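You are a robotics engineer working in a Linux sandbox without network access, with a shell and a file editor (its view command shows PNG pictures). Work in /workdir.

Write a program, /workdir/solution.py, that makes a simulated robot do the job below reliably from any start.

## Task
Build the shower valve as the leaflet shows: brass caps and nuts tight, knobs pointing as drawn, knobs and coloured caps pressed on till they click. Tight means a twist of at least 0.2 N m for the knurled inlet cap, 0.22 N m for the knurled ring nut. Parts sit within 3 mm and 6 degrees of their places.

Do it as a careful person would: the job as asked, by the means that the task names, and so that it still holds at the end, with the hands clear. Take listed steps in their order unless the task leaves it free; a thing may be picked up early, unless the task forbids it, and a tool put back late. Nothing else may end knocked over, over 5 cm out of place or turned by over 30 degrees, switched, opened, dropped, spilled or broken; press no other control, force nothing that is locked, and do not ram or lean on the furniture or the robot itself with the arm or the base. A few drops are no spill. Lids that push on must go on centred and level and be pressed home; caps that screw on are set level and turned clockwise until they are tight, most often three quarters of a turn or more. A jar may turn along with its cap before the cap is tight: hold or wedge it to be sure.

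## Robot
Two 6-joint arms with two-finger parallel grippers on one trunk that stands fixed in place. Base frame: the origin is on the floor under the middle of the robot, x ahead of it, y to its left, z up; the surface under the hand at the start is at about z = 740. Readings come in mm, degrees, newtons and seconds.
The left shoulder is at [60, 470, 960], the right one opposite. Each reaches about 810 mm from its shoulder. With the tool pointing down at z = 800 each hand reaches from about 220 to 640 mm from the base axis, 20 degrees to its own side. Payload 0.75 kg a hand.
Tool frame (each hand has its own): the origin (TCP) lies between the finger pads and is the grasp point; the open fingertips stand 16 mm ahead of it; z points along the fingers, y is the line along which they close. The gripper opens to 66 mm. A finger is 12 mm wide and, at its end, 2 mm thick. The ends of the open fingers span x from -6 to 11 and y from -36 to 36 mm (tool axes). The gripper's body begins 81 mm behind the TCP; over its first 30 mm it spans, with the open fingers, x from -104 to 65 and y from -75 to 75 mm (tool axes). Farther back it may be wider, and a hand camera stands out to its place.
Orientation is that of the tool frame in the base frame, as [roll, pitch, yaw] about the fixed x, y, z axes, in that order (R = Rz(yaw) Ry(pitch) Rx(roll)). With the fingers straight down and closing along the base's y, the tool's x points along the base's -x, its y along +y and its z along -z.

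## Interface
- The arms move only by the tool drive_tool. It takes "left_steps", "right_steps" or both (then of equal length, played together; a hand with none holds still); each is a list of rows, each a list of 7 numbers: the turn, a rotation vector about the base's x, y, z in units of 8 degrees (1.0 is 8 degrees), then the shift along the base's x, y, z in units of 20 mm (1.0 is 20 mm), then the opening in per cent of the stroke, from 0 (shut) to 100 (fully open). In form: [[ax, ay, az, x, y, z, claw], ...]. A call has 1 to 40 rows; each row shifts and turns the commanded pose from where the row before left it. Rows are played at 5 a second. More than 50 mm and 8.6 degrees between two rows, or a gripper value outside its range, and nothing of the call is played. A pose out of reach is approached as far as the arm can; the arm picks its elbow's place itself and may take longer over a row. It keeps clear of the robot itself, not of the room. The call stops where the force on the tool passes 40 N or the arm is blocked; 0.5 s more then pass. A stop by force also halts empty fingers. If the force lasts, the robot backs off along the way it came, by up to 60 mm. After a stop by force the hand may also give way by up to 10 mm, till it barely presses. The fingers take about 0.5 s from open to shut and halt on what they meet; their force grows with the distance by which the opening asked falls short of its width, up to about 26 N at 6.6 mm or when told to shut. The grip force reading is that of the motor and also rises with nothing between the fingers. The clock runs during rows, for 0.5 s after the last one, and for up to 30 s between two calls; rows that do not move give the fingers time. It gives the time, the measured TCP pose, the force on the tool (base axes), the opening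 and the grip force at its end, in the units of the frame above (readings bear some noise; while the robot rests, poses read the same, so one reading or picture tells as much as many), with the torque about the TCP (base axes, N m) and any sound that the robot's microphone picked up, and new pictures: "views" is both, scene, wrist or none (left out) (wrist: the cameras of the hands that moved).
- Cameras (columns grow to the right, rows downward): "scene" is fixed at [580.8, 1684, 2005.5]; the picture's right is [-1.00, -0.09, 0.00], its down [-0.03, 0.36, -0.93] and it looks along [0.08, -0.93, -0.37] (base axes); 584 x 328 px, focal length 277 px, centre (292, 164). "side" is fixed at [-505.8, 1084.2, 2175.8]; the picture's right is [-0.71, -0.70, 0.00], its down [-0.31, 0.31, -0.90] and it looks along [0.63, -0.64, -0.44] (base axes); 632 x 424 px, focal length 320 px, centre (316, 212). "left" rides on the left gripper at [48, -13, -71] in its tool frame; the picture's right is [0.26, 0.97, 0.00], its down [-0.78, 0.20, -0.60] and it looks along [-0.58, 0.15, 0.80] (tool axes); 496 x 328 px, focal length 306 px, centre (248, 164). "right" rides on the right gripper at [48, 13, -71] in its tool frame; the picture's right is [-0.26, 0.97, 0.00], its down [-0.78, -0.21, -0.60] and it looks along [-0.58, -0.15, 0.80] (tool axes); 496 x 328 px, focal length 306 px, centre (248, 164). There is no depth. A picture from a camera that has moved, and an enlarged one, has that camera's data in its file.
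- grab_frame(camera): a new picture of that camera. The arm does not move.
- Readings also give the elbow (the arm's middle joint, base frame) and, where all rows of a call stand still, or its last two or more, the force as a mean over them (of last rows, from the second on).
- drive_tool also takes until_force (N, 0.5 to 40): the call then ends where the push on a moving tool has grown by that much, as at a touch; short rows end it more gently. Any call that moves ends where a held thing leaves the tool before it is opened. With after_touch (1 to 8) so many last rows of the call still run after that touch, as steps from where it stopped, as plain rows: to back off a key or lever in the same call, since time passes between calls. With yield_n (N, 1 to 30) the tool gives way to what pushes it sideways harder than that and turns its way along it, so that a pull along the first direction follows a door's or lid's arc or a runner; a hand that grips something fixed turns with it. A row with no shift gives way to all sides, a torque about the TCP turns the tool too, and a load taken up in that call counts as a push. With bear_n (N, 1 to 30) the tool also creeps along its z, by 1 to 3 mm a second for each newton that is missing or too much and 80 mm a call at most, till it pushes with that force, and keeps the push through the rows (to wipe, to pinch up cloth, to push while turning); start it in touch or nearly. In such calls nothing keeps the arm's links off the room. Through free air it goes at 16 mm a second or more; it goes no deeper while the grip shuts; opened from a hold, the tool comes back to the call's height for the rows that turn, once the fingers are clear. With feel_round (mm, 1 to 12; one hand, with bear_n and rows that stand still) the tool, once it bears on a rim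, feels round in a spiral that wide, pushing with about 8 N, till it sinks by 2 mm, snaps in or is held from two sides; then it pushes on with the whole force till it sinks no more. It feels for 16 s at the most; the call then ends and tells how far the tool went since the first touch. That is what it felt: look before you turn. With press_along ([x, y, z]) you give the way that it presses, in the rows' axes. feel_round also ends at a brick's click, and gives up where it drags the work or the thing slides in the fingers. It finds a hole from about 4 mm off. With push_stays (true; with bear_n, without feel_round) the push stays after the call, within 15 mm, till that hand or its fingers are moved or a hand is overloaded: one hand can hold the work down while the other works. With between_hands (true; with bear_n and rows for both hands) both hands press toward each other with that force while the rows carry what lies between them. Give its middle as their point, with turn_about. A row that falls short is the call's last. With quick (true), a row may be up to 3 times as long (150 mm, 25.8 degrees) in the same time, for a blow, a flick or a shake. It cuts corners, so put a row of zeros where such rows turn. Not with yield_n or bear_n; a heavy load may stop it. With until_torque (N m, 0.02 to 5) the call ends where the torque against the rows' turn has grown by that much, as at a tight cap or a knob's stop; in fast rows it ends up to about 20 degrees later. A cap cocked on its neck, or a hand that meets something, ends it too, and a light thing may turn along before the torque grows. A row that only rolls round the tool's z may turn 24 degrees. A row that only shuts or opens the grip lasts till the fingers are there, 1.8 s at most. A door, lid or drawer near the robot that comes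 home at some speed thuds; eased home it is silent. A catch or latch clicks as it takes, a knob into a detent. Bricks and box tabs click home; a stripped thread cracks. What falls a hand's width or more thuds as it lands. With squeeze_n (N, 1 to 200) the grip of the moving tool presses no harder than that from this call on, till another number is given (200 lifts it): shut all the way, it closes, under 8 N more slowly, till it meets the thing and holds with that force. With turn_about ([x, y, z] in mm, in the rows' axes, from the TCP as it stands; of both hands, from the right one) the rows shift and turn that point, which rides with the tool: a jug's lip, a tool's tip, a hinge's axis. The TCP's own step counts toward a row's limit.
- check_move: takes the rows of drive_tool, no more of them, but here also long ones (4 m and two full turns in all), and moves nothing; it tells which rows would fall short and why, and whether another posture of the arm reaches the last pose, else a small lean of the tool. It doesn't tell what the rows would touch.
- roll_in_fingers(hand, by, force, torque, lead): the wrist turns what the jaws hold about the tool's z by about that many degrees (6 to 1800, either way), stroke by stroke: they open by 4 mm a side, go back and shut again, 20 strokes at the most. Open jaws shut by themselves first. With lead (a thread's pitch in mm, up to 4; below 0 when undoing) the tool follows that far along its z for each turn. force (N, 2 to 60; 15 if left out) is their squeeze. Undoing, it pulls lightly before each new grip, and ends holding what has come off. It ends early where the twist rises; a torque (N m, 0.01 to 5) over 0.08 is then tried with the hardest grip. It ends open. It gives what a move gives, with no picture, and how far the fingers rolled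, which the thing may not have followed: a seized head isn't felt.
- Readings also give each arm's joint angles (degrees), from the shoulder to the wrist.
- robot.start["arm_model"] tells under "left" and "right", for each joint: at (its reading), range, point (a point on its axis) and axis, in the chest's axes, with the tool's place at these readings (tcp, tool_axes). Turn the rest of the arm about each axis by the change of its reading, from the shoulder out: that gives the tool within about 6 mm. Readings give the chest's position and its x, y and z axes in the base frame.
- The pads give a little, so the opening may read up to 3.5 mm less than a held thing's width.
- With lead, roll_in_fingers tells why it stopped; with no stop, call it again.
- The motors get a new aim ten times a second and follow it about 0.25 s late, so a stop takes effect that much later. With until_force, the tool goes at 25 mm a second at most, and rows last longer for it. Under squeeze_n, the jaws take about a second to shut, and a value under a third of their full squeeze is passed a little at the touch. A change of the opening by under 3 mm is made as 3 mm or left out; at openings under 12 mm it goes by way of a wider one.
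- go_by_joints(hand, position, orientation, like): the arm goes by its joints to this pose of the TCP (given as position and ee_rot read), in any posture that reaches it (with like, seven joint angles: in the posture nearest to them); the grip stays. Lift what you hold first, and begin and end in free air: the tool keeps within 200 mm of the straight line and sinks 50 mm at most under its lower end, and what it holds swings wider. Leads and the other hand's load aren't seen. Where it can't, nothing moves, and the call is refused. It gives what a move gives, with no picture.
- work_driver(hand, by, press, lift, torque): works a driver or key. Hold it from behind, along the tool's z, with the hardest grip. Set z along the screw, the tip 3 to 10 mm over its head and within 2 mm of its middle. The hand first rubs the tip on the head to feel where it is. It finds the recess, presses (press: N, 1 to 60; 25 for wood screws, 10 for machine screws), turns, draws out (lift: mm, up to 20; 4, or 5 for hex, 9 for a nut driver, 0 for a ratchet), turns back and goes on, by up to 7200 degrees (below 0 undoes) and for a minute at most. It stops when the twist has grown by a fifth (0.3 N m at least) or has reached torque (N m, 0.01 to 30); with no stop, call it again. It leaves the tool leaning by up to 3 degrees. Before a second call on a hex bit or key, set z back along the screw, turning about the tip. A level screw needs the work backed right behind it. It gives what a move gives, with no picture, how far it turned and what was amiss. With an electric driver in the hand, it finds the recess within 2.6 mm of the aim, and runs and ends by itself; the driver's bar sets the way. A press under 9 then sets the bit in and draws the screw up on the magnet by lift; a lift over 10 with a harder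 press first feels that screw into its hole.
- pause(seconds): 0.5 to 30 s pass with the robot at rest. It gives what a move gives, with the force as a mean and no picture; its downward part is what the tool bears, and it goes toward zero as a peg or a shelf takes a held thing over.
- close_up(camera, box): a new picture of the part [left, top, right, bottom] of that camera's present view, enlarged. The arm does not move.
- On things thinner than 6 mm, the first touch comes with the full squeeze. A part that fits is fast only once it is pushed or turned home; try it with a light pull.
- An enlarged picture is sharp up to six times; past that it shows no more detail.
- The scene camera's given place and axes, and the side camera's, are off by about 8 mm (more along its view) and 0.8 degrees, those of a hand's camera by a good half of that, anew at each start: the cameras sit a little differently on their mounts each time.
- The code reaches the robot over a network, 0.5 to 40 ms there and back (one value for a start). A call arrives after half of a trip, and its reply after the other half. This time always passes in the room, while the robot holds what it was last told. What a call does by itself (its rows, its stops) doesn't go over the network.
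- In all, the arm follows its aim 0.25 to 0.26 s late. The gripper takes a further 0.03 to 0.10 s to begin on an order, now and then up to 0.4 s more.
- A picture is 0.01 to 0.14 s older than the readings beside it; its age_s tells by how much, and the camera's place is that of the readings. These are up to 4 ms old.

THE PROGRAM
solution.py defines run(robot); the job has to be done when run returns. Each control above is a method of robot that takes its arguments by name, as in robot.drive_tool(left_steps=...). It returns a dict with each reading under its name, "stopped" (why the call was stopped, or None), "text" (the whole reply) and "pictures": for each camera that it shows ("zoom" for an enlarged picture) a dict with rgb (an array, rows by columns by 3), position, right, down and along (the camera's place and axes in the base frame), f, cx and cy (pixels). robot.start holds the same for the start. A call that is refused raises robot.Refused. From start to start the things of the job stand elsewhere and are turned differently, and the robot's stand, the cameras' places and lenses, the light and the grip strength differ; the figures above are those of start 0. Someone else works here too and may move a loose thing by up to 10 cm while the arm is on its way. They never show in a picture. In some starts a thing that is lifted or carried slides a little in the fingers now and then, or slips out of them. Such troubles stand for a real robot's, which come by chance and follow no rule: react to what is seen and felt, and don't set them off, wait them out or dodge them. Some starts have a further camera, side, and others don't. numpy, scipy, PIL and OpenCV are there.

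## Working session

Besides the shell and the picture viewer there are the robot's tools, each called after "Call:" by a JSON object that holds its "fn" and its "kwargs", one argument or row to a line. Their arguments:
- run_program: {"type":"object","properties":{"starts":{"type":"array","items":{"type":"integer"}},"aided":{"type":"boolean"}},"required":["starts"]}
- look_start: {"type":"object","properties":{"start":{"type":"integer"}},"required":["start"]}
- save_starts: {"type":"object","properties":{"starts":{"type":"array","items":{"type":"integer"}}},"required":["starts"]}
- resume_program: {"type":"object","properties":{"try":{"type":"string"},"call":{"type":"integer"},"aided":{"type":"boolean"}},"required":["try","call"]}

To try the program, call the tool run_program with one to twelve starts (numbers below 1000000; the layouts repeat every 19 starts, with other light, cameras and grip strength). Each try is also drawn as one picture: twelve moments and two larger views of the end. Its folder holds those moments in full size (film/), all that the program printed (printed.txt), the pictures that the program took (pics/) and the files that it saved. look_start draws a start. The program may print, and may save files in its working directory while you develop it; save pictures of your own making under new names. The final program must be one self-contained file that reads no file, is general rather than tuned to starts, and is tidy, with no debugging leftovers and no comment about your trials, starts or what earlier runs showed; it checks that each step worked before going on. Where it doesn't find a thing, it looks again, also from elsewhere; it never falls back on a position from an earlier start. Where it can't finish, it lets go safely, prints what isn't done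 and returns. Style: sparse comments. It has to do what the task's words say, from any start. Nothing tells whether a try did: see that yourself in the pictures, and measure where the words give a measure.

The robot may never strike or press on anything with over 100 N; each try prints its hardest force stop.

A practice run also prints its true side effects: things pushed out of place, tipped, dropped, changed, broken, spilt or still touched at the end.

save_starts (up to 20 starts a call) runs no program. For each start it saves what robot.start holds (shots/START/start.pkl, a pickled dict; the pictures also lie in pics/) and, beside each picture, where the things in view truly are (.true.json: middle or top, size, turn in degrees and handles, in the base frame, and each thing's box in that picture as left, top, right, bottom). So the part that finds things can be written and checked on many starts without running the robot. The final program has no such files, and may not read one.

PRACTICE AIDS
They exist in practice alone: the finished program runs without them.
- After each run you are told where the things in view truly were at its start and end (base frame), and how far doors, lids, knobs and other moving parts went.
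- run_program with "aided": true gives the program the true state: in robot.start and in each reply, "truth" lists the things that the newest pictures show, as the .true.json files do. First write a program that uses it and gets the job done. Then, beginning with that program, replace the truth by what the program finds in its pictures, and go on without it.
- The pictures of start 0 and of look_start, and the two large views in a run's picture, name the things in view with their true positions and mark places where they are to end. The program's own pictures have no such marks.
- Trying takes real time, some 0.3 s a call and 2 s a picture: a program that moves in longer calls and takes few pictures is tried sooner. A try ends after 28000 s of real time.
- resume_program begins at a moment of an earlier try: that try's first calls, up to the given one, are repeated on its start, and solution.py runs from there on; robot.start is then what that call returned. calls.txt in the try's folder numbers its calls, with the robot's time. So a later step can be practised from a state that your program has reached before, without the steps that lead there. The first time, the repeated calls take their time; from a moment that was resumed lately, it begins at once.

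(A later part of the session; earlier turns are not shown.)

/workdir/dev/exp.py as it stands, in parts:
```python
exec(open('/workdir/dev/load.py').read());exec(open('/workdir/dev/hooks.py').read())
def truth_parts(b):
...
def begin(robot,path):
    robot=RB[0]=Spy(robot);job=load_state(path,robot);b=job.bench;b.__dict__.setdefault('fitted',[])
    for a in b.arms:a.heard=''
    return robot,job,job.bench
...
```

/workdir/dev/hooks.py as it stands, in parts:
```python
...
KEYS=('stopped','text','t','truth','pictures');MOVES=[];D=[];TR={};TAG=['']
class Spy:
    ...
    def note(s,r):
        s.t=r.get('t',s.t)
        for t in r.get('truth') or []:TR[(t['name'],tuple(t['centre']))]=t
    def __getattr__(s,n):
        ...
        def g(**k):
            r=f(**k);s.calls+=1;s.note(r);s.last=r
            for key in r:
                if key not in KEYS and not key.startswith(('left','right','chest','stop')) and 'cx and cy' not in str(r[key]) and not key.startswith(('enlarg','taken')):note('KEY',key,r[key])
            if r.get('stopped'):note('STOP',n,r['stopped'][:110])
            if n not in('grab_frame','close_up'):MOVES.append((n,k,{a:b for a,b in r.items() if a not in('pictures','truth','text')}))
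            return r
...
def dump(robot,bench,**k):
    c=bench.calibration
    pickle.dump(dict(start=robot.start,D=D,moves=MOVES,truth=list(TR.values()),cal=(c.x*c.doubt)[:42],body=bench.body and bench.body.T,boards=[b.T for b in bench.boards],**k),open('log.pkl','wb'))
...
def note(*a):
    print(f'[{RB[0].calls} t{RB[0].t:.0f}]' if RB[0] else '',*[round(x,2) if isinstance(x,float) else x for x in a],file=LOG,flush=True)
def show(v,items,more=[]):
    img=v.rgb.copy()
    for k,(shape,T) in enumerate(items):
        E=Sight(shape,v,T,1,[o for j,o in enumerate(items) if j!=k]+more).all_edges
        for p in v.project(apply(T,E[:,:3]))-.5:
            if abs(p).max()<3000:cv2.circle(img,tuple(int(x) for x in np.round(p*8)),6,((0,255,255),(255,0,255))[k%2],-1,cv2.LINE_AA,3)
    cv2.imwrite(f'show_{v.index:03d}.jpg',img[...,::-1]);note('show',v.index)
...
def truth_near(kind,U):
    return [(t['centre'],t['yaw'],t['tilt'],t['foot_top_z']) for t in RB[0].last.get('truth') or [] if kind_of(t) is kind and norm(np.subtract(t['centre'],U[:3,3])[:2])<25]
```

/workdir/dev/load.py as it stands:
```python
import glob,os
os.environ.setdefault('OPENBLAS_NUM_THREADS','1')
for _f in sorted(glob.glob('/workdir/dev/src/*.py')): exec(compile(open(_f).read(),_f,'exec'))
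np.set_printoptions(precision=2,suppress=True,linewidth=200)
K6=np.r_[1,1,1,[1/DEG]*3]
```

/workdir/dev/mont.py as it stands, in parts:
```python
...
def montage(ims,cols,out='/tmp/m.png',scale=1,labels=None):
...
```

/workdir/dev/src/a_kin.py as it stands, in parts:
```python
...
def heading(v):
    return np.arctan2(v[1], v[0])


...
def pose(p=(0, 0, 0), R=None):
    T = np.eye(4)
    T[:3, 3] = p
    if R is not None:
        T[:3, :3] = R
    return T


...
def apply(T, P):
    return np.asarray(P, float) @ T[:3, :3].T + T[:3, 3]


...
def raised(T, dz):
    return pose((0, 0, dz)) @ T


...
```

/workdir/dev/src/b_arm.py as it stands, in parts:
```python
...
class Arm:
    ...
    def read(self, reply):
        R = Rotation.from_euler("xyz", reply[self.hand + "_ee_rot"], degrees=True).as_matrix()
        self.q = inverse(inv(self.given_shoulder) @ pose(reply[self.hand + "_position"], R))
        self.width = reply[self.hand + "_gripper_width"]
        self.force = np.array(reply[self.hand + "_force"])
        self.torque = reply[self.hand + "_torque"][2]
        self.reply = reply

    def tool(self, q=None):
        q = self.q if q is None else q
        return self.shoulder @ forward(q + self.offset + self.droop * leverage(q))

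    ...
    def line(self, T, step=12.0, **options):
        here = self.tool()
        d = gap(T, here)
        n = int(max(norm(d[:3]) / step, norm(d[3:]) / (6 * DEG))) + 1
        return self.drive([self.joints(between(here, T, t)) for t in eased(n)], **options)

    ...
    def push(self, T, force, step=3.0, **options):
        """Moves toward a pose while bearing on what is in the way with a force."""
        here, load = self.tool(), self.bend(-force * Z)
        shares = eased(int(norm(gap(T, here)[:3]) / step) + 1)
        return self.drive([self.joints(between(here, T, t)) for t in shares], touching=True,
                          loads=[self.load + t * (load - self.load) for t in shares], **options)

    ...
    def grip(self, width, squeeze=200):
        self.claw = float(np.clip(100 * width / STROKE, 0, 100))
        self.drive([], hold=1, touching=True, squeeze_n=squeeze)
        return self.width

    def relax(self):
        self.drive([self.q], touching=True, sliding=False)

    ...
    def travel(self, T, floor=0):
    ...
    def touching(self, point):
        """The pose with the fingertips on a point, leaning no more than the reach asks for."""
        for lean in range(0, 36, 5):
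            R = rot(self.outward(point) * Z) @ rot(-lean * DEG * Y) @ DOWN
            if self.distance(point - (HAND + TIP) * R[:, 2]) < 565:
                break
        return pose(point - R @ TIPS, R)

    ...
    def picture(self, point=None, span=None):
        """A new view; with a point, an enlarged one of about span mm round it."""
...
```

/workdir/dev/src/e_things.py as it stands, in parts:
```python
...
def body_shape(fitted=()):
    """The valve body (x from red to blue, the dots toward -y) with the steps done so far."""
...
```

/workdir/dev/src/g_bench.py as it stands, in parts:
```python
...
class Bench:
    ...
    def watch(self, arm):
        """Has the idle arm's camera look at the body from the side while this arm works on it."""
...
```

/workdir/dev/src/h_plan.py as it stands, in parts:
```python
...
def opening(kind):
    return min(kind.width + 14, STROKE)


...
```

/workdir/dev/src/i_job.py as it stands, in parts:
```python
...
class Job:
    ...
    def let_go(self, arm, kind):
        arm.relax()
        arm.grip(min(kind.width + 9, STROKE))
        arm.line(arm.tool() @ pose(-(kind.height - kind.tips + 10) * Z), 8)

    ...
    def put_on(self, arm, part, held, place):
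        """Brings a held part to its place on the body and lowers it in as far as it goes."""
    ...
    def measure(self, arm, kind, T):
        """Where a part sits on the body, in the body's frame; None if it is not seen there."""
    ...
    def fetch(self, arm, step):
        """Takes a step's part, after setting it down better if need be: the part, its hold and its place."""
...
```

```bash
cd /workdir/dev; ./lg 024_start28 "STATE\|inspect" 300 | grep -Ev "^[0-9]* (body|pre|STATE|inspect|plan) " | sed 's/array//g'
```

```text
65 effort 6.25 None
70 KEY 1.88 times; it has an f, cx and cy of its own 
72 KEY 1.90 times; it has an f, cx and cy of its own 
74 KEY 1.59 times; it has an f, cx and cy of its own 
78 grip 23.5 [0.91 -0.24 -0.41 0.02 -0.05 -0.02]
83 KEY 1.12 times; it has an f, cx and cy of its own 
84 KEY 3.41 times; it has an f, cx and cy of its own 
84 held [0.1 -0.11 7.59 0.06 0.51 1.35] 0.45
91 [-0.2 0.2 60.8]F1/1 [1.1 0.2 65.8]F-3/4 [0.3 -0.1 61.5]F0/1 [0.2 0.6 56.2]F0/4 [0.2 0.6 56.2]F0/4 p2 [0.2 0.4 46.8]F8/1 p2 [0.9 0.5 42.5]F13/3 p4 [1.4 0.4 39.4]F13/3 p7 [0.8 0.1 36.1]F11/1 [0.8 0.1 36.1]F11/1 
95 KEY 1.35 times; it has an f, cx and cy of its own 
96 KEY 3.47 times; it has an f, cx and cy of its own 
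96 MEASURE thermostat cartridge [-38.37 0.24 35.9] 2.04 -2.4 0.46 [([373.0, 122.0, 809.0], -59.0, 2, [776.0, 842.0])]
106 press 2:36.3F13 6:35.4F23 10:35.4F20 14:35.4F29 17:35.4F32
110 KEY 1.35 times; it has an f, cx and cy of its own 
111 KEY 3.47 times; it has an f, cx and cy of its own 
111 MEASURE thermostat cartridge [-37.55 0.23 34.3] 0.1 -2.27 0.44 [([373.0, 122.0, 808.0], -59.0, 0, [775.0, 840.0])]
111 effort 8.08 ('left', ([3.95, 0. , 31.7]), np.float64(5.000000001309862), ([-120., 0., 0., -0., 0., -12.]))
117 slid [11.5 -0.8 -2.7] 0.37 55.2 [16.94 9.41 -1.89 0.22 -1.18 3.51]
118 block 54.6
122 follow [8.68 -13.55 0.69 0.21 0.05 9.69] 0.47
122 effort 2.44 None
126 KEY 1.92 times; it has an f, cx and cy of its own 
128 KEY 1.95 times; it has an f, cx and cy of its own 
130 KEY 1.63 times; it has an f, cx and cy of its own 
133 grip 23.5 [0.7 0.48 -1.08 -0.1 0.01 -0.04]
138 KEY 1.14 times; it has an f, cx and cy of its own 
139 KEY 3.37 times; it has an f, cx and cy of its own 
139 held [0.35 0.32 0.17 -0.68 0.45 0.03] 0.38
148 [-0.4 0.5 67.7]F1/1 [0.2 -0.6 63.9]F2/0 [0.5 -0.2 63.2]F1/1 [-0.7 0.4 55.4]F1/1 [-0.7 0.4 55.4]F1/1 p2 [-0.7 -0.2 46.9]F8/3 p2 [0.4 -0. 42.4]F14/3 p4 [0.4 0.3 41.]F15/3 p7 [0.5 0.1 40.6]F16/6 p10 [0.4 0.4 38.1]F18/3 p13 [0.2 0.1 35.8]F15/2 [0.2 0.1 35.8]F15/2 
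152 KEY 1.32 times; it has an f, cx and cy of its own 
153 KEY 3.42 times; it has an f, cx and cy of its own 
153 MEASURE flow cartridge [37.83 -0.47 35.63] 0.75 -0.79 0.44 [([317.0, 53.0, 809.0], -57.0, 1, [776.0, 842.0])]
163 press 2:36.2F15 6:35.5F18 10:35.4F21 14:35.4F20 17:35.4F32
167 KEY 1.36 times; it has an f, cx and cy of its own 
168 KEY 3.44 times; it has an f, cx and cy of its own 
168 MEASURE flow cartridge [38.26 -0.42 34.16] 0.28 -0.62 0.41 [([317.0, 53.0, 808.0], -57.0, 0, [775.0, 840.0])]
168 effort 2.25 None
172 KEY 2.91 times; it has an f, cx and cy of its own 
174 KEY 2.92 times; it has an f, cx and cy of its own 
176 KEY 2.00 times; it has an f, cx and cy of its own 
182 grip 40.0 [-0.68 -0.19 -1.14 0.2 -0.06 -0.08]
186 KEY 1.12 times; it has an f, cx and cy of its own 
187 KEY 3.39 times; it has an f, cx and cy of its own 
187 held [0.04 -0.15 -0.11 0.36 -0.67 -0.] 0.28
198 [0.2 -0.3 107.6]F1/0 [0.7 -0.6 69.2]F0/1 [0.3 0.3 66.5]F1/1 [-0.8 0.3 60.6]F1/2 [-0.8 0.3 60.6]F1/2 p2 [-0.5 0.4 56.2]F15/0 p2 [-0.5 0.3 56.3]F10/7 p4 [-0.5 0.4 56.3]F12/6 p7 [-0.5 0.4 56.3]F15/7 p10 [-0.5 0.4 56.2]F16/6 p13 [-0.5 0.6 55.5]F17/2 [-0.5 0.6 55.5]F17/2 
202 KEY 1.53 times; it has an f, cx and cy of its own 
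203 KEY 4.84 times; it has an f, cx and cy of its own 
203 MEASURE ring nut [-38.13 -0.03 55.92] 1.15 -30.13 0.17 [([274.0, 116.0, 804.0], 140.0, 0, [796.0, 812.0])]
234 STOP drive_tool stopped in row 35 (left hand): the torque grew by the amount asked; the commanded pose is now the measured one
237 screw 275T0.03F2w39.8 549T0.05F6w39.5 824T0.06F2w39.2 1097T-0.19F1w38.9 0.36 
239 KEY 1.50 times; it has an f, cx and cy of its own 
240 KEY 4.87 times; it has an f, cx and cy of its own 
240 MEASURE ring nut [-38.53 -0.58 50.81] 1.19 -30.02 0.24 [([274.0, 117.0, 800.0], 121.0, 0, [792.0, 808.0])]
240 effort 2.4 None
244 KEY 2.93 times; it has an f, cx and cy of its own 
246 KEY 2.91 times; it has an f, cx and cy of its own 
248 KEY 2.00 times; it has an f, cx and cy of its own 
255 grip 39.8 [-0.07 0.01 0.16 0.09 -0.22 0.12]
259 KEY 1.12 times; it has an f, cx and cy of its own 
260 KEY 3.14 times; it has an f, cx and cy of its own 
260 held [0.81 -0.13 -0.55 -0.08 0.66 0.] 0.25
274 [0.1 -0.5 108.7]F-1/5 [-0.2 -0.7 67.7]F-0/2 [1.2 -0.2 66.7]F-0/6 [0.9 0.6 64.9]F5/3 W [-0.8 0.3 59.3]F0/2 p2 [-1.3 0.7 56.1]F11/9 p2 [-1.3 0.7 56.1]F13/7 p4 [-1.4 0.8 56.1]F17/4 p7 [-1.4 0.8 56.1]F19/5 p10 [-1.3 0.9 56.1]F21/5 p13 [-1.3 0.9 56.]F21/6 p13 [-1.2 0.8 56.]F21/5 p13 [-1.2 0.8 55.9]F2
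278 KEY 1.50 times; it has an f, cx and cy of its own 
279 KEY 4.51 times; it has an f, cx and cy of its own 
279 MEASURE ring nut [38.28 -0.32 56.17] 0.18 -15.04 0.24 [([317.0, 54.0, 804.0], -146.0, 0, [796.0, 812.0])]
314 STOP drive_tool stopped in row 4 (left hand): the torque grew by the amount asked; the commanded pose is now the measured one
320 screw 274T0.02F7w38.9 549T0.05F2w38.9 824T0.03F5w38.9 1098T0.11F6w38.9 1112T-0.09F2w38.9 0.25 0.27 0.31 0.34 
322 KEY 1.49 times; it has an f, cx and cy of its own 
323 KEY 4.54 times; it has an f, cx and cy of its own 
323 MEASURE ring nut [39.11 -0.48 51.33] 2.02 -14.97 0.26 [([316.0, 56.0, 800.0], -165.0, 0, [792.0, 808.0])]
323 effort 2.24 None
327 KEY 3.94 times; it has an f, cx and cy of its own 
329 KEY 3.91 times; it has an f, cx and cy of its own 
331 KEY 2.66 times; it has an f, cx and cy of its own 
339 grip 22.7 [1.64 0.81 3.48 0.18 0.54 0.05]
343 KEY 1.75 times; it has an f, cx and cy of its own 
344 KEY 5.00 times; it has an f, cx and cy of its own 
344 held [-0.57 0.06 1.42 -0.22 -0.91 0.] 0.25
350 [-0.5 -0.2 105.7]F2/1 [-3.2 -0.1 102.5]F0/3 [-1.3 1. 99.8]F0/2 [1.1 0.7 97.1]F2/1 W [-0.4 0.2 94.6]F0/1 p2 [-0.3 0.3 83.9]F2/1 p2 [-0.2 0.5 77.4]F14/2 [-0.2 0.5 77.4]F14/2 
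354 KEY 1.91 times; it has an f, cx and cy of its own 
355 KEY 5.00 times; it has an f, cx and cy of its own 
355 MEASURE stop ring [-38.16 0.19 77.88] 0.49 -15.09 0.25 [([273.0, 119.0, 823.0], -134.0, 0, [818.0, 828.0])]
355 effort 21.53 ('left', ([3.95, 0. , 31.7]), np.float64(5.000000001309862), ([36., -72., 0., -0., 0., 54.]))
360 slid [-12.4 12.5 4.5] -0.67 55.2 [-12.05 -1.2 -1.78 0.68 0.8 -4.17]
361 block 55.2
365 follow [-6.53 2.27 0.45 0.11 0.22 -11.7] 0.4
365 effort 6.42 None
370 KEY 2.09 times; it has an f, cx and cy of its own 
372 KEY 2.11 times; it has an f, cx and cy of its own 
374 KEY 1.48 times; it has an f, cx and cy of its own 
377 grip 44.8 [0.79 0.24 -0.24 -0.23 -0.01 -0.17]
382 KEY 1.00 times; it has an f, cx and cy of its own 
383 KEY 2.64 times; it has an f, cx and cy of its own 
383 held [-0.14 0.15 0.27 0.08 -0.63 -0.] 0.38
392 [0.6 2.8 107.4]F-2/4 [0.2 0.1 72.]F-1/5 [1.2 -0.3 67.4]F1/6 [0.5 0.8 64.]F-0/2 W [-1.5 -3.4 58.6]F0/2 p2 [-0.7 -1.7 46.8]F2/2 p2 [-0.4 -0.9 37.8]F3/3 p4 [0.2 0.1 34.9]F7/1 [0.2 0.1 34.9]F7/1 
396 KEY 1.20 times; it has an f, cx and cy of its own 
397 KEY 3.61 times; it has an f, cx and cy of its own 
397 MEASURE sleeve [-37.37 -0.12 34.27] 0.59 29.98 0.37 [([277.0, 27.0, 797.0], -151.0, 0, [775.0, 820.0])]
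397 effort 6.52 None
401 KEY 2.09 times; it has an f, cx and cy of its own 
403 KEY 2.12 times; it has an f, cx and cy of its own 
405 KEY 1.47 times; it has an f, cx and cy of its own 
405 TROUBLE the sleeve is no longer where it was
407 effort 6.52 None
411 KEY 2.10 times; it has an f, cx and cy of its own 
413 KEY 2.11 times; it has an f, cx and cy of its own 
415 KEY 1.48 times; it has an f, cx and cy of its own 
420 grip 45.4 [-0.92 0.15 -0.96 -0.06 -0.3 0.35]
424 KEY 1.00 times; it has an f, cx and cy of its own 
425 KEY 3.03 times; it has an f, cx and cy of its own 
425 held [0.99 0.08 -1.89 0.23 0.47 0.] 0.33
433 [0.8 0.9 111.3]F-1/8 [-0. -0.4 70.3]F1/1 [-0.1 -1.1 67.2]F0/5 [-0.4 1.3 64.8]F2/1 W [-0.8 -2. 59.]F2/5 p2 [-0.9 -2.6 45.6]F2/5 p2 [-0.3 -0.8 35.]F5/1 [-0.3 -0.8 35.]F5/1 
437 KEY 1.19 times; it has an f, cx and cy of its own 
438 KEY 4.17 times; it has an f, cx and cy of its own 
438 MEASURE sleeve [38.51 -0.43 34.85] 0.67 45.16 0.3 [([350.0, 5.0, 797.0], -46.0, 0, [775.0, 820.0])]
438 effort 5.36 None
442 KEY 1.04 times; it has an f, cx and cy of its own 
444 KEY 1.04 times; it has an f, cx and cy of its own 
446 KEY 1.00 times; it has an f, cx and cy of its own 
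449 grip 58.8 [0.12 0.29 -0.61 0.1 -0.02 0.09]
453 KEY 1.00 times; it has an f, cx and cy of its own 
454 KEY 1.76 times; it has an f, cx and cy of its own 
454 held [-0.07 0.15 7.59 -0.05 -0.07 0.02] 0.45
462 [1.6 -0.6 99.7]F-0/1 [0.2 1.3 85.1]F0/1 [0.6 0.5 80.6]F-0/1 [-0.2 -0.2 75.]F1/2 [-0.2 -0.2 75.]F1/2 p2 [-0.7 -2.3 61.]F1/3 p2 [-0.8 -2.2 49.4]F3/2 p4 [-0.3 -0.2 47.2]F14/1 [-0.3 -0.2 47.2]F14/1 
466 KEY 1.00 times; it has an f, cx and cy of its own 
467 KEY 2.01 times; it has an f, cx and cy of its own 
467 MEASURE cover plate [0.81 0.32 48.17] 0.37 -0.13 0.5 [([313.0, 16.0, 792.0], -17.0, 0, [788.0, 796.0])]
467 effort 4.48 None
471 KEY 2.33 times; it has an f, cx and cy of its own 
473 KEY 2.33 times; it has an f, cx and cy of its own 
475 KEY 1.53 times; it has an f, cx and cy of its own 
482 grip 40.0 [-0.62 0.05 -0.94 -0.26 -0.11 -0.04]
486 KEY 1.07 times; it has an f, cx and cy of its own 
487 KEY 3.61 times; it has an f, cx and cy of its own 
487 held [0.03 0.07 0.55 -0.38 -0.15 0.42] 0.31
491 [0.1 0.6 105.6]F-1/4 [-0.8 2.7 105.4]F-1/8 [1.5 2. 103.6]F0/1 [-0. 0.2 93.1]F-0/4 [-0. 0.2 93.1]F-0/4 p2 [-0.5 -0.1 83.9]F1/1 [-0.5 -0.1 83.9]F1/1 
495 KEY 1.24 times; it has an f, cx and cy of its own 
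496 KEY 3.68 times; it has an f, cx and cy of its own 
496 MEASURE temperature knob [-38.56 -0.28 82.26] 0.62 -0.16 0.4 [([276.0, 25.0, 838.0], -17.0, 0, [822.0, 854.0])]
506 press 2:81.9F10 6:82.1F1 10:82.0F7 14:81.9F15 17:81.8F17
510 KEY 1.38 times; it has an f, cx and cy of its own 
511 KEY 3.66 times; it has an f, cx and cy of its own 
511 MEASURE temperature knob [-38.04 -0.23 82.31] 0.58 0.38 0.39 [([276.0, 25.0, 838.0], -17.0, 0, [822.0, 854.0])]
511 effort 4.61 None
515 KEY 1.71 times; it has an f, cx and cy of its own 
517 KEY 1.73 times; it has an f, cx and cy of its own 
519 KEY 1.10 times; it has an f, cx and cy of its own 
525 grip 40.0 [-0.57 0.25 -0.74 -0.07 -0.07 -0.14]
529 KEY 1.00 times; it has an f, cx and cy of its own 
530 KEY 3.21 times; it has an f, cx and cy of its own 
530 held [0.18 0.13 0.67 -0.06 1.06 -1.3] 0.43
534 [1.7 -0.8 106.8]F-1/7 [2.5 1.4 105.4]F-1/8 [-0.7 0.3 100.1]F-0/8 [-0.8 0.1 94.7]F-0/4 [-0.8 0.1 94.7]F-0/4 p2 [-0.7 -0.3 86.4]F0/1 [-0.7 -0.3 86.4]F0/1 
538 KEY 1.00 times; it has an f, cx and cy of its own 
539 KEY 3.24 times; it has an f, cx and cy of its own 
539 MEASURE lever knob [37.77 -0.58 82.15] 0.53 2.18 0.36 [([345.0, -5.0, 838.0], -20.0, 0, [822.0, 854.0])]
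549 press 2:82.4F7 6:82.2F16 10:82.3F14 14:82.2F16 17:82.3F12
553 KEY 1.08 times; it has an f, cx and cy of its own 
554 KEY 3.24 times; it has an f, cx and cy of its own 
554 MEASURE lever knob [38.04 -1.03 82.05] 0.44 3.05 0.41 [([345.0, -6.0, 838.0], -20.0, 0, [822.0, 854.0])]
554 effort 3.14 None
558 KEY 3.58 times; it has an f, cx and cy of its own 
560 KEY 3.57 times; it has an f, cx and cy of its own 
562 KEY 2.24 times; it has an f, cx and cy of its own 
567 grip 23.5 [0.01 -0.3 0.96 0.14 -0.02 0.08]
571 KEY 1.51 times; it has an f, cx and cy of its own 
572 KEY 4.92 times; it has an f, cx and cy of its own 
572 held [-0.06 0.22 -0.44 0.26 0.5 0.] 0.41
576 [1.2 1.2 123.]F1/1 [0. -1. 118.1]F0/7 [-0.2 0.6 117.1]F1/1 [-0.2 -0.1 112.]F3/2 W [-0.6 -1.3 107.9]F7/6 [-0.6 -1.3 107.9]F7/6 
580 KEY 1.59 times; it has an f, cx and cy of its own 
581 KEY 4.98 times; it has an f, cx and cy of its own 
581 MEASURE red cap [-38.08 -0.21 107.61] 1.35 165.0 0.34 [([276.0, 27.0, 855.0], 1.0, 0, [848.0, 862.0])]
589 KEY heard snap
591 press 2:108.0F15 6:108.0F14 10:106.9F19snap 14:107.0F16 17:106.9F21
593 KEY heard snap
595 KEY 1.83 times; it has an f, cx and cy of its own 
596 KEY 4.95 times; it has an f, cx and cy of its own 
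596 MEASURE red cap [-37.29 -0.15 106.51] 2.27 164.99 0.31 [([277.0, 27.0, 854.0], 1.0, 0, [847.0, 861.0])]
596 effort 3.31 None
600 KEY 3.91 times; it has an f, cx and cy of its own 
602 KEY 3.91 times; it has an f, cx and cy of its own 
604 KEY 2.35 times; it has an f, cx and cy of its own 
611 grip 19.6 [-0.56 -0.36 -0.09 0.2 -0.07 -0.05]
615 KEY 1.57 times; it has an f, cx and cy of its own 
616 KEY 5.00 times; it has an f, cx and cy of its own 
616 held [1.26 0.06 0.46 0.4 0.78 -0.] 0.29
620 [-0.5 0.5 121.8]F0/8 [0.5 0.9 120.4]F-0/9 [-0.8 0.1 114.8]F1/0 [-0.9 -0.7 111.3]F1/1 W [-0.1 -2.3 108.3]F3/3 [-0.1 -2.3 108.3]F3/3 snap
624 KEY 1.68 times; it has an f, cx and cy of its own 
625 KEY 5.00 times; it has an f, cx and cy of its own 
625 MEASURE blue cap [38.11 -0.06 107.73] 2.03 -75.15 0.51 [([349.0, 5.0, 855.0], 112.0, 0, [848.0, 862.0])]
635 KEY heard snap, snap
635 press 2:108.4F14snap 6:108.4F15 10:108.4F15 14:107.8F16 17:106.2F24snap, snap
639 KEY 1.94 times; it has an f, cx and cy of its own 
640 KEY 5.00 times; it has an f, cx and cy of its own 
640 MEASURE blue cap [38.21 -0.85 105.51] 0.57 -74.77 0.37 [([349.0, 4.0, 853.0], 111.0, 0, [846.0, 860.0])]
```

```bash
cd /workdir/dev; python3 - <<'E'
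s=open('hooks.py').read()
a=s.index("                if key not in KEYS");b=s.index("            if r.get('stopped')")
s=s[:a]+"                if key=='heard':note('HEARD',r[key])\n"+s[b:]
open('hooks.py','w').write(s)
E
cat > lg <<'E'
#!/bin/bash
# lg [run glob] [exclude regex of first words] [width]
d=$(ls -d /workdir/runs/${1:-*}* | tail -1); sed 's/  */ /g;s/array//g;s/np.float64//g;s/\[ /[/g;s/ \]/]/g;s/\([0-9]\.[0-9][0-9]\)[0-9]*/\1/g;s/\.0\([],]\)/\1/g;s/^\[\([0-9]*\) t[0-9]*\]/\1/' $d/log.txt | grep -Ev "^[0-9]* (show|KEY|STATE|${2:-zzzz})" | cut -c1-${3:-220}
E
./lg 024_start47 "body|inspect|plan|effort" 250 | tail -62; grep STATE ../runs/024_start28/log.txt | tr '\n' ' '
```

```text
101 MEASURE thermostat cartridge [-37.93 0.36 36.22] 0.47 -0.47 0.53 [([372, 123, 809], -57, 0, [777, 842])]
111 press 2:36.9F10 6:35.6F15 10:35.6F22 14:35.6F23 17:35.6F28
116 MEASURE thermostat cartridge [-37.64 0.25 34.5] 0.18 -0.27 0.52 [([373, 123, 808], -57, 0, [775, 840])]
121 slid [12.8 -1.5 -3.5] 0.42 54.8 [16.8 9.13 -3.9 0.41 -1.1 2.72]
122 block 54.5
126 follow [7.46 -12.3 0.24 0.09 -0.07 9.87] 0.58
134 pre flow cartridge [0.07 0.09 0.05 0.3 -0.28 -0.38] 0.53
137 grip 23.5 [-0.32 -0.13 -0.64 -0.07 0.05 -0.03]
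143 held [9.37 -0.44 13.13 0.07 3.78 -0.21] 0.18
148 [-0.9 0.1 68.]F21/2 [1.4 -1.1 67.4]F13/6 [4.4 -1.8 66.2]F22/5 [7.6 -2.7 64.]F24/7 W [2.8 -1.7 58.7]F23/9 p2 [-6.4 1.1 35.6]F18/2 [-6.4 1.1 35.6]F18/2 
153 MEASURE flow cartridge [38.18 0.35 34.49] 0.3 -1.75 0.43 [([315, 54, 808], -59, 1, [775, 840])]
163 press 2:35.3F14 6:35.3F19 10:35.3F24 14:35.3F26 17:35.3F26
168 MEASURE flow cartridge [38.39 0.31 34.41] 0.12 -1.62 0.49 [([315, 54, 808], -59, 0, [775, 840])]
176 pre ring nut [-0.06 -0.08 -0.02 0.74 -0.19 -0.] 0.45
180 grip 40.0 [0.76 -0.4 -0.56 -0.05 0.09 0.31]
185 held [-0.53 -0.22 -0.2 0.37 -0.58 -0.] 0.36
192 [1.8 -0.7 108.9]F1/3 [1.6 0. 69.4]F0/1 [-0. 0.4 66.3]F1/0 [0.9 -0.3 61.7]F2/1 W [-1.2 -0. 59.5]F0/1 p2 [-0.6 -0.3 55.7]F11/9 [-0.6 -0.3 55.7]F11/9 
197 MEASURE ring nut [-37.75 0.07 55.92] 0.45 -15.04 0.28 [([273, 118, 804], 146, 0, [796, 812])]
225 STOP drive_tool stopped in row 35 (left hand): the torque grew by the amount asked; the commanded pose is now the measured one
228 screw 274T0.03F6w39.4 549T0.05F6w39.7 823T0.04F5w40.2 1087T-0.15F2w39.4 0.47 
231 MEASURE ring nut [-38.07 -0.42 51.03] 1.22 -14.79 0.26 [([273, 118, 800], 138, 0, [792, 808])]
239 pre ring nut [-0.03 -0.13 -0.5 0.46 -0.02 -0.] 0.43
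246 grip 39.4 [0.4 0.48 -0.26 -0.08 0.09 -0.11]
251 held [-0.35 -0.22 -0.08 0.01 -0.01 0.] 0.35
265 [-0.3 1.2 107.3]F0/2 [0.3 0. 69.5]F1/1 [0.6 0.8 66.7]F1/1 [0.6 0.1 64.1]F6/2 W [-0.4 -0.8 58.9]F0/1 p2 [-0.5 -0.4 56.1]F9/9 p2 [-0.4 -0.5 56.1]F9/8 p4 [-0.4 -0.5 56.1]F11/8 p7 [-0.4 -0.5 56.1]F14/8 p10 [-0.3 -0.4 56.1]F17/7 p13 [-0.4 -0.4 56.1]F1
270 MEASURE ring nut [38.36 -0.06 56.01] 1.27 -0.16 0.29 [([314, 55, 804], -145, 0, [796, 812])]
306 STOP drive_tool stopped in row 3 (left hand): the torque grew by the amount asked; the commanded pose is now the measured one
315 screw 275T0.05F4w38.9 549T0.06F3w39.2 823T0.02F7w39.2 1098T0.08F4w39.7 1113T-0.15F2w40.0 0.29 0.27 0.23 0.21 0.04 0.24 0.33 
318 MEASURE ring nut [37.92 -0.22 51.77] 0.14 0.21 0.4 [([314, 55, 800], -174, 0, [792, 808])]
326 pre stop ring [-0.08 -0.13 -0.15 -0.07 0.02 0.] 0.37
331 grip 22.7 [-0.48 0.42 0.19 -0.28 -0.16 0.16]
336 held [0.01 0.1 0.07 -0.27 -1.33 0.] 0.28
342 [-0.3 1.2 106.7]F1/1 [-1.9 -0.2 102.2]F1/4 [-1.3 -0.7 100.]F1/3 [0.3 0.3 95.6]F1/1 [0.3 0.3 95.6]F1/1 p2 [0.1 0.2 85.]F2/1 p2 [1.4 0.1 77.8]F11/2 p4 [1.5 0.2 77.7]F12/3 [1.5 0.2 77.7]F12/3 
347 MEASURE stop ring [-37.62 -0.02 77.86] 0.59 -14.93 0.34 [([273, 118, 823], -139, 0, [818, 828])]
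352 slid [-8.6 10.5 3.7] -1.11 54.5 [-10.38 -0.02 -1.33 0.11 0.46 -5.19]
353 block 54.5
357 follow [-3.52 0.8 0.12 -0.02 0.01 -9.75] 0.46
366 pre sleeve [-0.07 -0.23 0.45 0.08 -0.01 -0.] 0.46
370 grip 44.8 [-1.05 0.31 -1.44 -0.2 -0.21 0.02]
376 held [1.29 0.17 -0.1 0.4 -0.41 0.] 0.41
384 [-0.2 -1. 107.1]F1/2 [-0.3 -0.3 71.]F0/1 [-0.1 0.4 67.5]F1/1 [-0.9 -0.1 61.9]F0/2 [-0.9 -0.1 61.9]F0/2 p2 [-0.6 -1.3 49.4]F1/1 p2 [-0.6 -1.1 37.4]F1/2 p4 [-0.7 -0.8 35.5]F9/2 [-0.7 -0.8 35.5]F9/2 
389 MEASURE sleeve [-38.06 -0.66 34.8] 0.77 30.12 0.36 [([278, 23, 797], -141, 0, [775, 820])]
397 pre sleeve [-0.3 -0.13 -0.03 0.37 -1.11 -0.] 0.35
401 grip 45.1 [0.56 -0.27 -0.5 -0.03 0.12 -0.02]
406 held [-0.08 0.11 0.03 -0.18 0.28 -0.] 0.35
414 [-0.8 -1.1 105.]F-0/4 [0.7 1.1 71.3]F1/1 [-0.6 -0. 67.1]F-0/1 [-0. -0.8 61.2]F0/2 [-0. -0.8 61.2]F0/2 p2 [0.1 -0.8 49.1]F1/1 p2 [-0. -1.2 37.6]F2/2 p4 [0. -0.8 34.2]F14/3 [0. -0.8 34.2]F14/3 
419 MEASURE sleeve [37.09 -0.26 34.66] 0.53 30.0 0.35 [([352, 7, 797], -50, 0, [775, 820])]
427 pre cover plate [0.03 -0.45 -0.01 -0.18 -0.16 -0.1] 0.65
434 grip 58.6 [-0.1 -0.25 -2.04 0.15 0.2 -0.14]
439 held [-0.51 -0.04 0.37 -0.13 0.09 -0.09] 0.47
447 [0.6 0.2 107.4]F-0/1 [0.2 -0.3 83.2]F-2/6 [-0.3 -0.9 79.9]F-1/6 [0.2 0.1 73.]F1/2 [0.2 0.1 73.]F1/2 p2 [-0.7 -0.6 61.]F-0/1 p2 [-0.9 -1. 48.7]F-1/1 p4 [-0.8 -0.6 47.6]F6/6 [-0.8 -0.6 47.6]F6/6 
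452 MEASURE cover plate [-0.4 -0.88 48.02] 0.14 -0.15 0.58 [([314, 15, 792], -12, 0, [788, 796])]
460 pre temperature knob [-0.37 -0.11 -0.14 0.12 0.89 -0.56] 0.46
467 grip 40.0 [1.22 -0.6 0.23 0.02 0.13 0.15]
469 STOP drive_tool stopped in row 6 (right hand): the held thing left the tool; the commanded pose is now the measured one
469 TROUBLE the right arm was stopped on its way: stopped in row 6 (right hand): the held thing left the tool; the commanded pose is now the measured one
479 pre temperature knob [0.18 0.11 0.13 -0.06 -0.05 -0.09] 0.46
482 grip 40.0 [0.57 -0.63 -0.1 0.2 -0.29 -0.31]
487 held [-0.51 0.2 1.23 -0.62 -0.36 -0.14] 0.41
491 [-1. -0.2 105.6]F-1/6 [-0.5 -1.6 102.6]F-1/6 [-0.1 -1. 100.3]F-0/6 [-0.1 0.3 96.6]F2/1 W [1.1 -4.4 90.]F0/3 [1.1 -4.4 90.]F0/3 
496 MEASURE temperature knob [-38.65 -0.03 78.66] 1.76 0.71 0.06 [([277, 10, 838], -8, 44, [808, 867])]
496 TROUBLE the temperature knob is not on the body
[65 t83] STATE surveyed call 65 [111 t144] STATE s4 call 111 [168 t218] STATE s5 call 168 [240 t336] STATE s6 call 240 [323 t470] STATE s7 call 323 [355 t510] STATE s8 call 355 [397 t570] STATE s9 call 397 [438 t622] STATE s10 call 438 [467 t657] STATE s11 call 467 [511 t704] STATE s12 call 511 [554 t748] STATE s13 call 554 [596 t798] STATE s14 call 596 [640 t848] STATE s15 call 640 
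```

```bash
cd /workdir/dev; grep -E "^\[(84|143|496|487|231|454) .*show" ../runs/024_start47/log.txt | tr '\n' ' '; grep -E "^\[(84|454|511|596|640) .*show" ../runs/024_start28/log.txt | tr '\n' ' '; cat > sm.py <<'E'
# sm.py RUN:call,call RUN:call ... [cols] [scale]
import sys,glob,cv2,re
sys.path.insert(0,'/workdir/dev')
from mont import montage
ims=[];labels=[];rest=[a for a in sys.argv[1:] if ':' not in a]
for a in sys.argv[1:]:
    if ':' in a:
        r,calls=a.split(':');run=sorted(glob.glob(f'/workdir/runs/{r}*'))[0]
        for c,i in re.findall(r'\[(\d+) t\d+\] show (\d+)',open(run+'/log.txt').read()):
            if c in calls.split(',') or not calls:ims.append(cv2.imread(f'{run}/show_{int(i):03d}.jpg')[...,::-1]);labels.append(r[-3:]+':'+c)
montage(ims,int(rest[0]) if rest else 4,scale=float(rest[1]) if len(rest)>1 else 1,labels=labels)
E
python3 sm.py 024_start47:143,487,496,231 024_start28:84,454,596,640 4 0.9
```

```text
[143 t190] show 47 [143 t190] show 48 [231 t334] show 61 [231 t334] show 62 [487 t682] show 114 [487 t682] show 115 [496 t692] show 116 [496 t692] show 117 [84 t113] show 36 [84 t113] show 37 [454 t644] show 106 [454 t644] show 107 [511 t704] show 118 [511 t704] show 119 [596 t798] show 138 [596 t798] show 139 [640 t848] show 148 [640 t848] show 149 
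```

View /tmp/m.png

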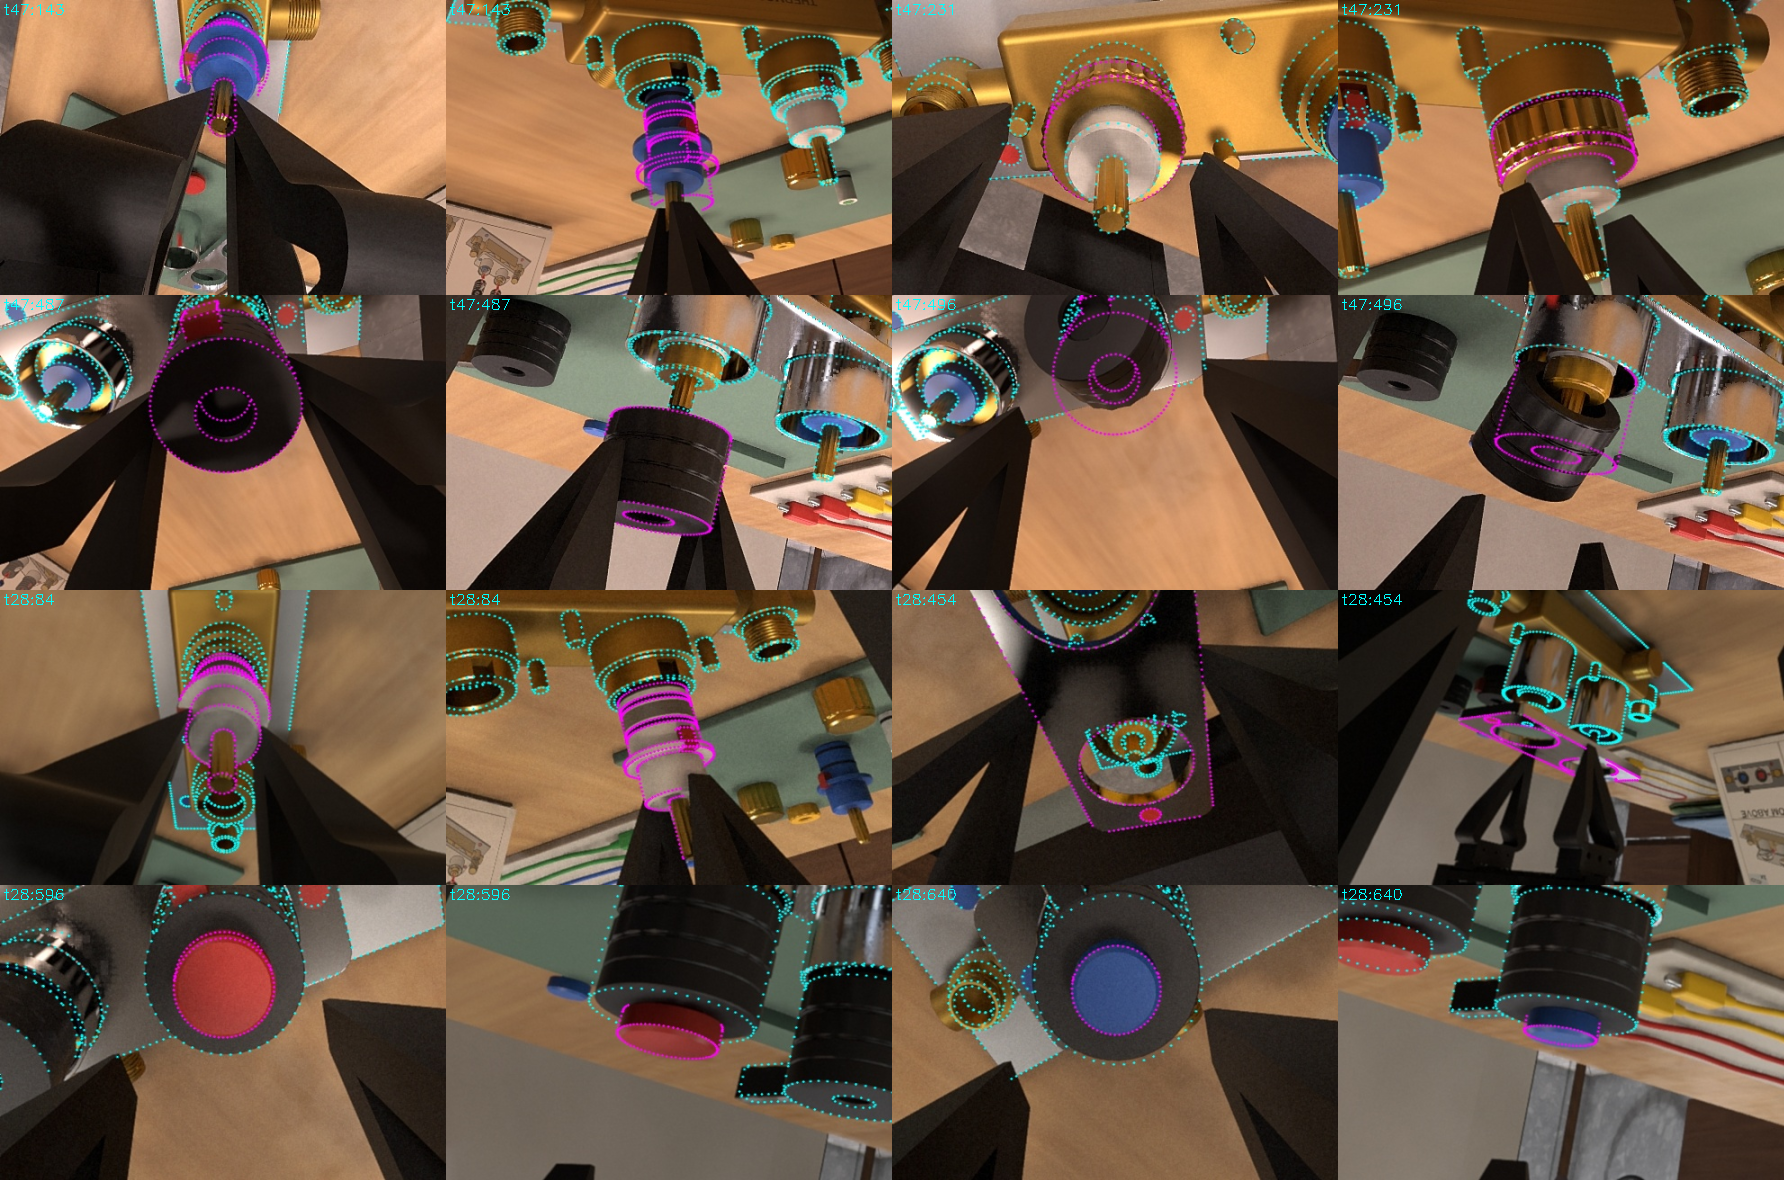

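```bash
cd /workdir/dev
cat > ../solution.py <<'E'
exec(open('/workdir/dev/exp.py').read())
def run(robot):
    robot,job,b=begin(robot,'/workdir/runs/024_start28/state_s11.pkl');L,R=b.arms
    def pr(k,at,z0,face,w,forces,deep=4):
        to=lambda z:R.touching(apply(b.body.T,(at,0,z+face)));zz=lambda:apply(R.tool(),TIPS)[2]-TABLE-face
        R.travel(to(z0+k.height-face+9));R.grip(w);R.line(to(z0+5));R.line(to(z0+2));s=[]
        for f in forces:
            R.heard='';R.push(to(z0-deep),f);v=L.picture();t=truth_near(k,b.body.T@pose((at,0,0)));s.append(f'{f}:{zz():.1f}F{R.force[2]:.0f}{R.heard}{t and t[0][3][0]}')
            if R.reply['stopped']:break
        R.heard='';R.relax();s.append('|'+R.heard);R.line(raised(R.tool(),35),8);note('press',*s,R.heard);R.grip(opening(k))
    try:
        for step in TRIM_STEPS[3:5]:
            k,at=step;k.seat=81;k.entry=90;k.start=82.5
            part,held,place=job.fetch(R,step)
            b.watch(R);P=apply(b.body.T,(0,0,175))-(0,70,0);Q=rot(heading(L.tool()[:3,3]-P)*Z)@rot(-75*DEG*Y)@DOWN
            T=pose(P,Q);R.travel(T,950);v=L.picture(apply(R.tool()@held,(0,0,0)),70);show(v,[(k.shape,R.tool()@held)]);show(L.picture(apply(R.tool()@held,(0,0,0)),70),[])
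            R.travel(b.body.T@raised(place,40)@inv(held),950)
            T=job.put_on(R,part,held,place);job.let_go(R,k);b.parts.remove(part);F=job.measure(R,k,T)
            pr(k,at,F[2,3],32,24,(0,2,4,6,8,11,14,17,20));F=job.measure(R,k,T);k.seat=F[2,3];b.fitted.append(step);b.body.shape=body_shape(b.fitted)
        for step in TRIM_STEPS[5:]:
            k,at=step;k.entry=113;k.start=108.5;k.seat=105
            part,held,place=job.fetch(R,step)
            T=job.put_on(R,part,held,place);job.let_go(R,k);b.parts.remove(part);F=job.measure(R,k,T)
            pr(k,at,F[2,3],14,0,(0,2,4,6,8,11,14,17,20),5);F=job.measure(R,k,T);k.seat=F[2,3];b.fitted.append(step);b.body.shape=body_shape(b.fitted)
    finally: dump(robot,b)
E
```

```text
(no output)
```

Call:
{"fn": "resume_program", "kwargs": {
  "try": "024_start28",
  "call": 467,
  "aided": true
}}

```text
start 28: the program ran to its end; ended at 888 s after 228 calls; force stops 0; side effects: none; picture: runs/025_start28/film.png
truly, at the start (base frame, mm): shower valve body middle [397.0, 93.0, 770.0], turned -57.0 degrees; chrome sleeve middle [393.0, -156.0, 770.0], turned -160.0 degrees; check valve insert middle [492.0, 402.0, 760.0], turned 56.0 degrees; chrome sleeve middle [390.0, -252.0, 770.0], turned -65.0 degrees; thermostat cartridge middle [408.0, 552.0, 780.0], turned 63.0 degrees; flow cartridge middle [402.0, 422.0, 780.0], turned 28.0 degrees; stop ring middle [473.0, 540.0, 753.0], turned -69.0 degrees; cover plate middle [470.0, -185.0, 760.0], turned -90.0 degrees; knurled inlet cap middle [471.0, 455.0, 760.0], turned 150.0 degrees; knurled ring nut middle [295.0, 539.0, 756.0], turned -141.0 degrees; knurled ring nut middle [289.0, 472.0, 756.0], turned -92.0 degrees;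 temperature knob middle [300.0, -105.0, 764.0], turned -90.0 degrees; lever knob middle [268.0, -184.0, 764.0], turned -45.0 degrees; valve parts board middle [370.0, 442.0, 744.0], turned -92.0 degrees; green plug middle [574.0, 457.0, 754.0], turned -90.0 degrees; green plug middle [574.0, 499.0, 754.0], turned -90.0 degrees
truly, at the end (base frame, mm): shower valve body middle [314.0, 20.0, 770.0], turned -17.0 degrees; chrome sleeve middle [276.0, 27.0, 797.0], turned -152.0 degrees; check valve insert middle [492.0, 402.0, 760.0], turned 56.0 degrees; chrome sleeve middle [349.0, 5.0, 797.0], turned -47.0 degrees; thermostat cartridge middle [277.0, 27.0, 807.0], turned -20.0 degrees; flow cartridge middle [349.0, 5.0, 807.0], turned -18.0 degrees; cover plate middle [313.0, 16.0, 792.0], turned -17.0 degrees; knurled inlet cap middle [471.0, 455.0, 760.0], turned 150.0 degrees; knurled inlet cap middle [359.0, 327.0, 760.0], turned -135.0 degrees; knurled ring nut middle [276.0, 27.0, 800.0], turned 160.0 degrees; knurled ring nut middle [349.0, 5.0, 800.0], turned -126.0 degrees; temperature knob middle [276.0, 25.0, 837.0], turned -15.0 degrees; lever knob middle [346.0, -6.0, 837.0], turned -17.0 degrees; index cap middle [277.0, 27.0, 853.0], turned -70.0 degrees; index cap middle [349.0, 5.0, 853.0], turned 108.0 degrees; valve trim board middle [381.0, -189.0, 748.0], turned -91.0 degrees
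```

```bash
cd /workdir/dev; ./lg 025 "body|inspect|plan|effort|pre |HEARD" 330; grep show ../runs/025*/log.txt | tr '\n' ' '
```

```text
478 grip 40.0 [0.74 -0.31 -1.24 -0.07 -0.11 0.23]
487 held [-0.7 0.01 0.6 -0.24 -0.2 0.43] 0.36
493 [-0.3 1. 106.1]F2/1 [0.5 0.5 94.5]F0/1 [0.1 0.3 92.3]F1/0 [-0.3 0.1 86.7]F1/1 [-0.3 0.1 86.7]F1/1 p2 [-0.2 0.8 81.6]F14/1 [-0.2 0.8 81.6]F14/1 
498 MEASURE temperature knob [-38.15 -0.17 82.33] 0.62 1.67 0.41 [([276, 25, 838], -15, 0, [822, 854])]
522 press 0:82.1F4822.0 2:82.0F17822.0 4:82.0F12822.0 6:82.0F16822.0 8:81.9F18822.0 11:81.9F19822.0 14:80.9F20snap821.0 17:80.9F28821.0 20:80.9F27821.0 | 
525 MEASURE temperature knob [-38.15 -0.3 81.19] 0.54 1.7 0.38 [([276, 25, 837], -15, 0, [821, 853])]
539 grip 40.0 [-0.5 0.14 0.56 -0.33 -0.51 0.06]
548 held [2.3 0.07 1.66 -0.18 0.57 -1.14] 0.39
554 [-0.5 -3.1 103.5]F-1/1 [-0.5 0.9 95.4]F1/1 [-0.6 0.1 90.4]F0/0 [-0.4 -0.2 83.9]F2/2 [-0.4 -0.2 83.9]F2/2 p2 [-0.4 -0. 82.]F8/4 [-0.4 -0. 82.]F8/4 
559 MEASURE lever knob [37.64 -0.91 82.43] 0.96 1.52 0.4 [([346, -5, 838], -17, 0, [822, 854])]
583 press 0:82.0F13822.0 2:82.1F10822.0 4:82.2F10822.0 6:82.1F14822.0 8:82.0F13821.0 11:81.0F14snap821.0 14:81.0F17821.0 17:81.0F22821.0 20:81.0F26821.0 | 
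586 MEASURE lever knob [38.14 -0.98 80.94] 0.63 1.93 0.41 [([346, -6, 837], -17, 0, [821, 853])]
600 grip 23.5 [-0.58 -0.24 -0.51 -0.06 -0.24 0.16]
605 held [-0.19 0.16 -0.52 0.19 -0.12 -0.] 0.5
608 [-0. 0.9 121.2]F2/1 [-0.2 0.4 116.7]F-1/8 [-0.6 1.1 117.4]F-0/7 [-0.4 0.2 108.9]F1/1 [-0.4 0.2 108.9]F1/1 [-0.4 0.2 108.9]F1/1 
613 MEASURE red cap [-38.06 0.02 106.46] 1.56 90.01 0.43 [([277, 28, 854], -70, 0, [847, 861])]
637 press 0:106.7F16847.0 2:106.7F16847.0 4:106.8F12847.0 6:106.8F15847.0 8:106.8F16847.0 11:106.7F19847.0 14:106.2F22snap846.0 17:106.2F29846.0 20:106.2F29846.0 | 
640 MEASURE red cap [-37.59 -0.24 105.41] 2.18 89.92 0.35 [([277, 27, 853], -70, 0, [846, 860])]
654 grip 19.3 [0.18 0.63 0.19 0.33 -0.1 0.15]
659 held [0.18 0.18 -0. -0.01 -0.04 0.] 0.42
663 [0.6 0.5 123.3]F-0/8 [0.5 -0.9 118.8]F2/1 [-0.8 -0.7 114.2]F0/6 [-0.8 0.8 110.3]F1/5 W [-0.5 -1.2 106.]F3/2 [-0.5 -1.2 106.]F3/2 
668 MEASURE blue cap [38.31 -0.09 106.66] 2.4 -75.12 0.57 [([349, 5, 854], 109, 0, [847, 861])]
692 press 0:107.3F10847.0 2:107.2F12847.0 4:107.1F15847.0 6:107.2F13847.0 8:106.2F20snap846.0 11:106.1F21846.0 14:106.2F18846.0 17:106.2F20846.0 20:106.2F29846.0 | 
695 MEASURE blue cap [38.26 -0.57 105.37] 2.67 -75.24 0.56 [([349, 5, 853], 108, 0, [846, 860])]
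[475 t668] show 3 [481 t681] show 4 [482 t681] show 5 [487 t688] show 6 [487 t688] show 7 [498 t698] show 8 [498 t698] show 9 [525 t717] show 19 [525 t717] show 20 [533 t728] show 24 [542 t742] show 25 [543 t742] show 26 [548 t749] show 27 [548 t749] show 28 [559 t758] show 29 [559 t758] show 30 [586 t777] show 40 [586 t777] show 41 [594 t789] show 45 [605 t802] show 46 [605 t802] show 47 [613 t808] show 48 [613 t808] show 49 [640 t830] show 59 [640 t830] show 60 [648 t843] show 64 [659 t856] show 65 [659 t856] show 66 [668 t866] show 67 [668 t866] show 68 [695 t888] show 78 [695 t888] show 79 
```

```bash
cd /workdir/dev; python3 - <<'E'
import cv2,numpy as np
from mont import montage
g=lambda i,gm=1:np.uint8(255*(cv2.imread(f'/workdir/runs/025_start28/show_{i:03d}.jpg')[...,::-1]/255)**gm)
montage([g(4,.5),g(5,.5),g(25,.5),g(26,.5),g(60),g(79)],3)
E
```

```text
(no output)
```

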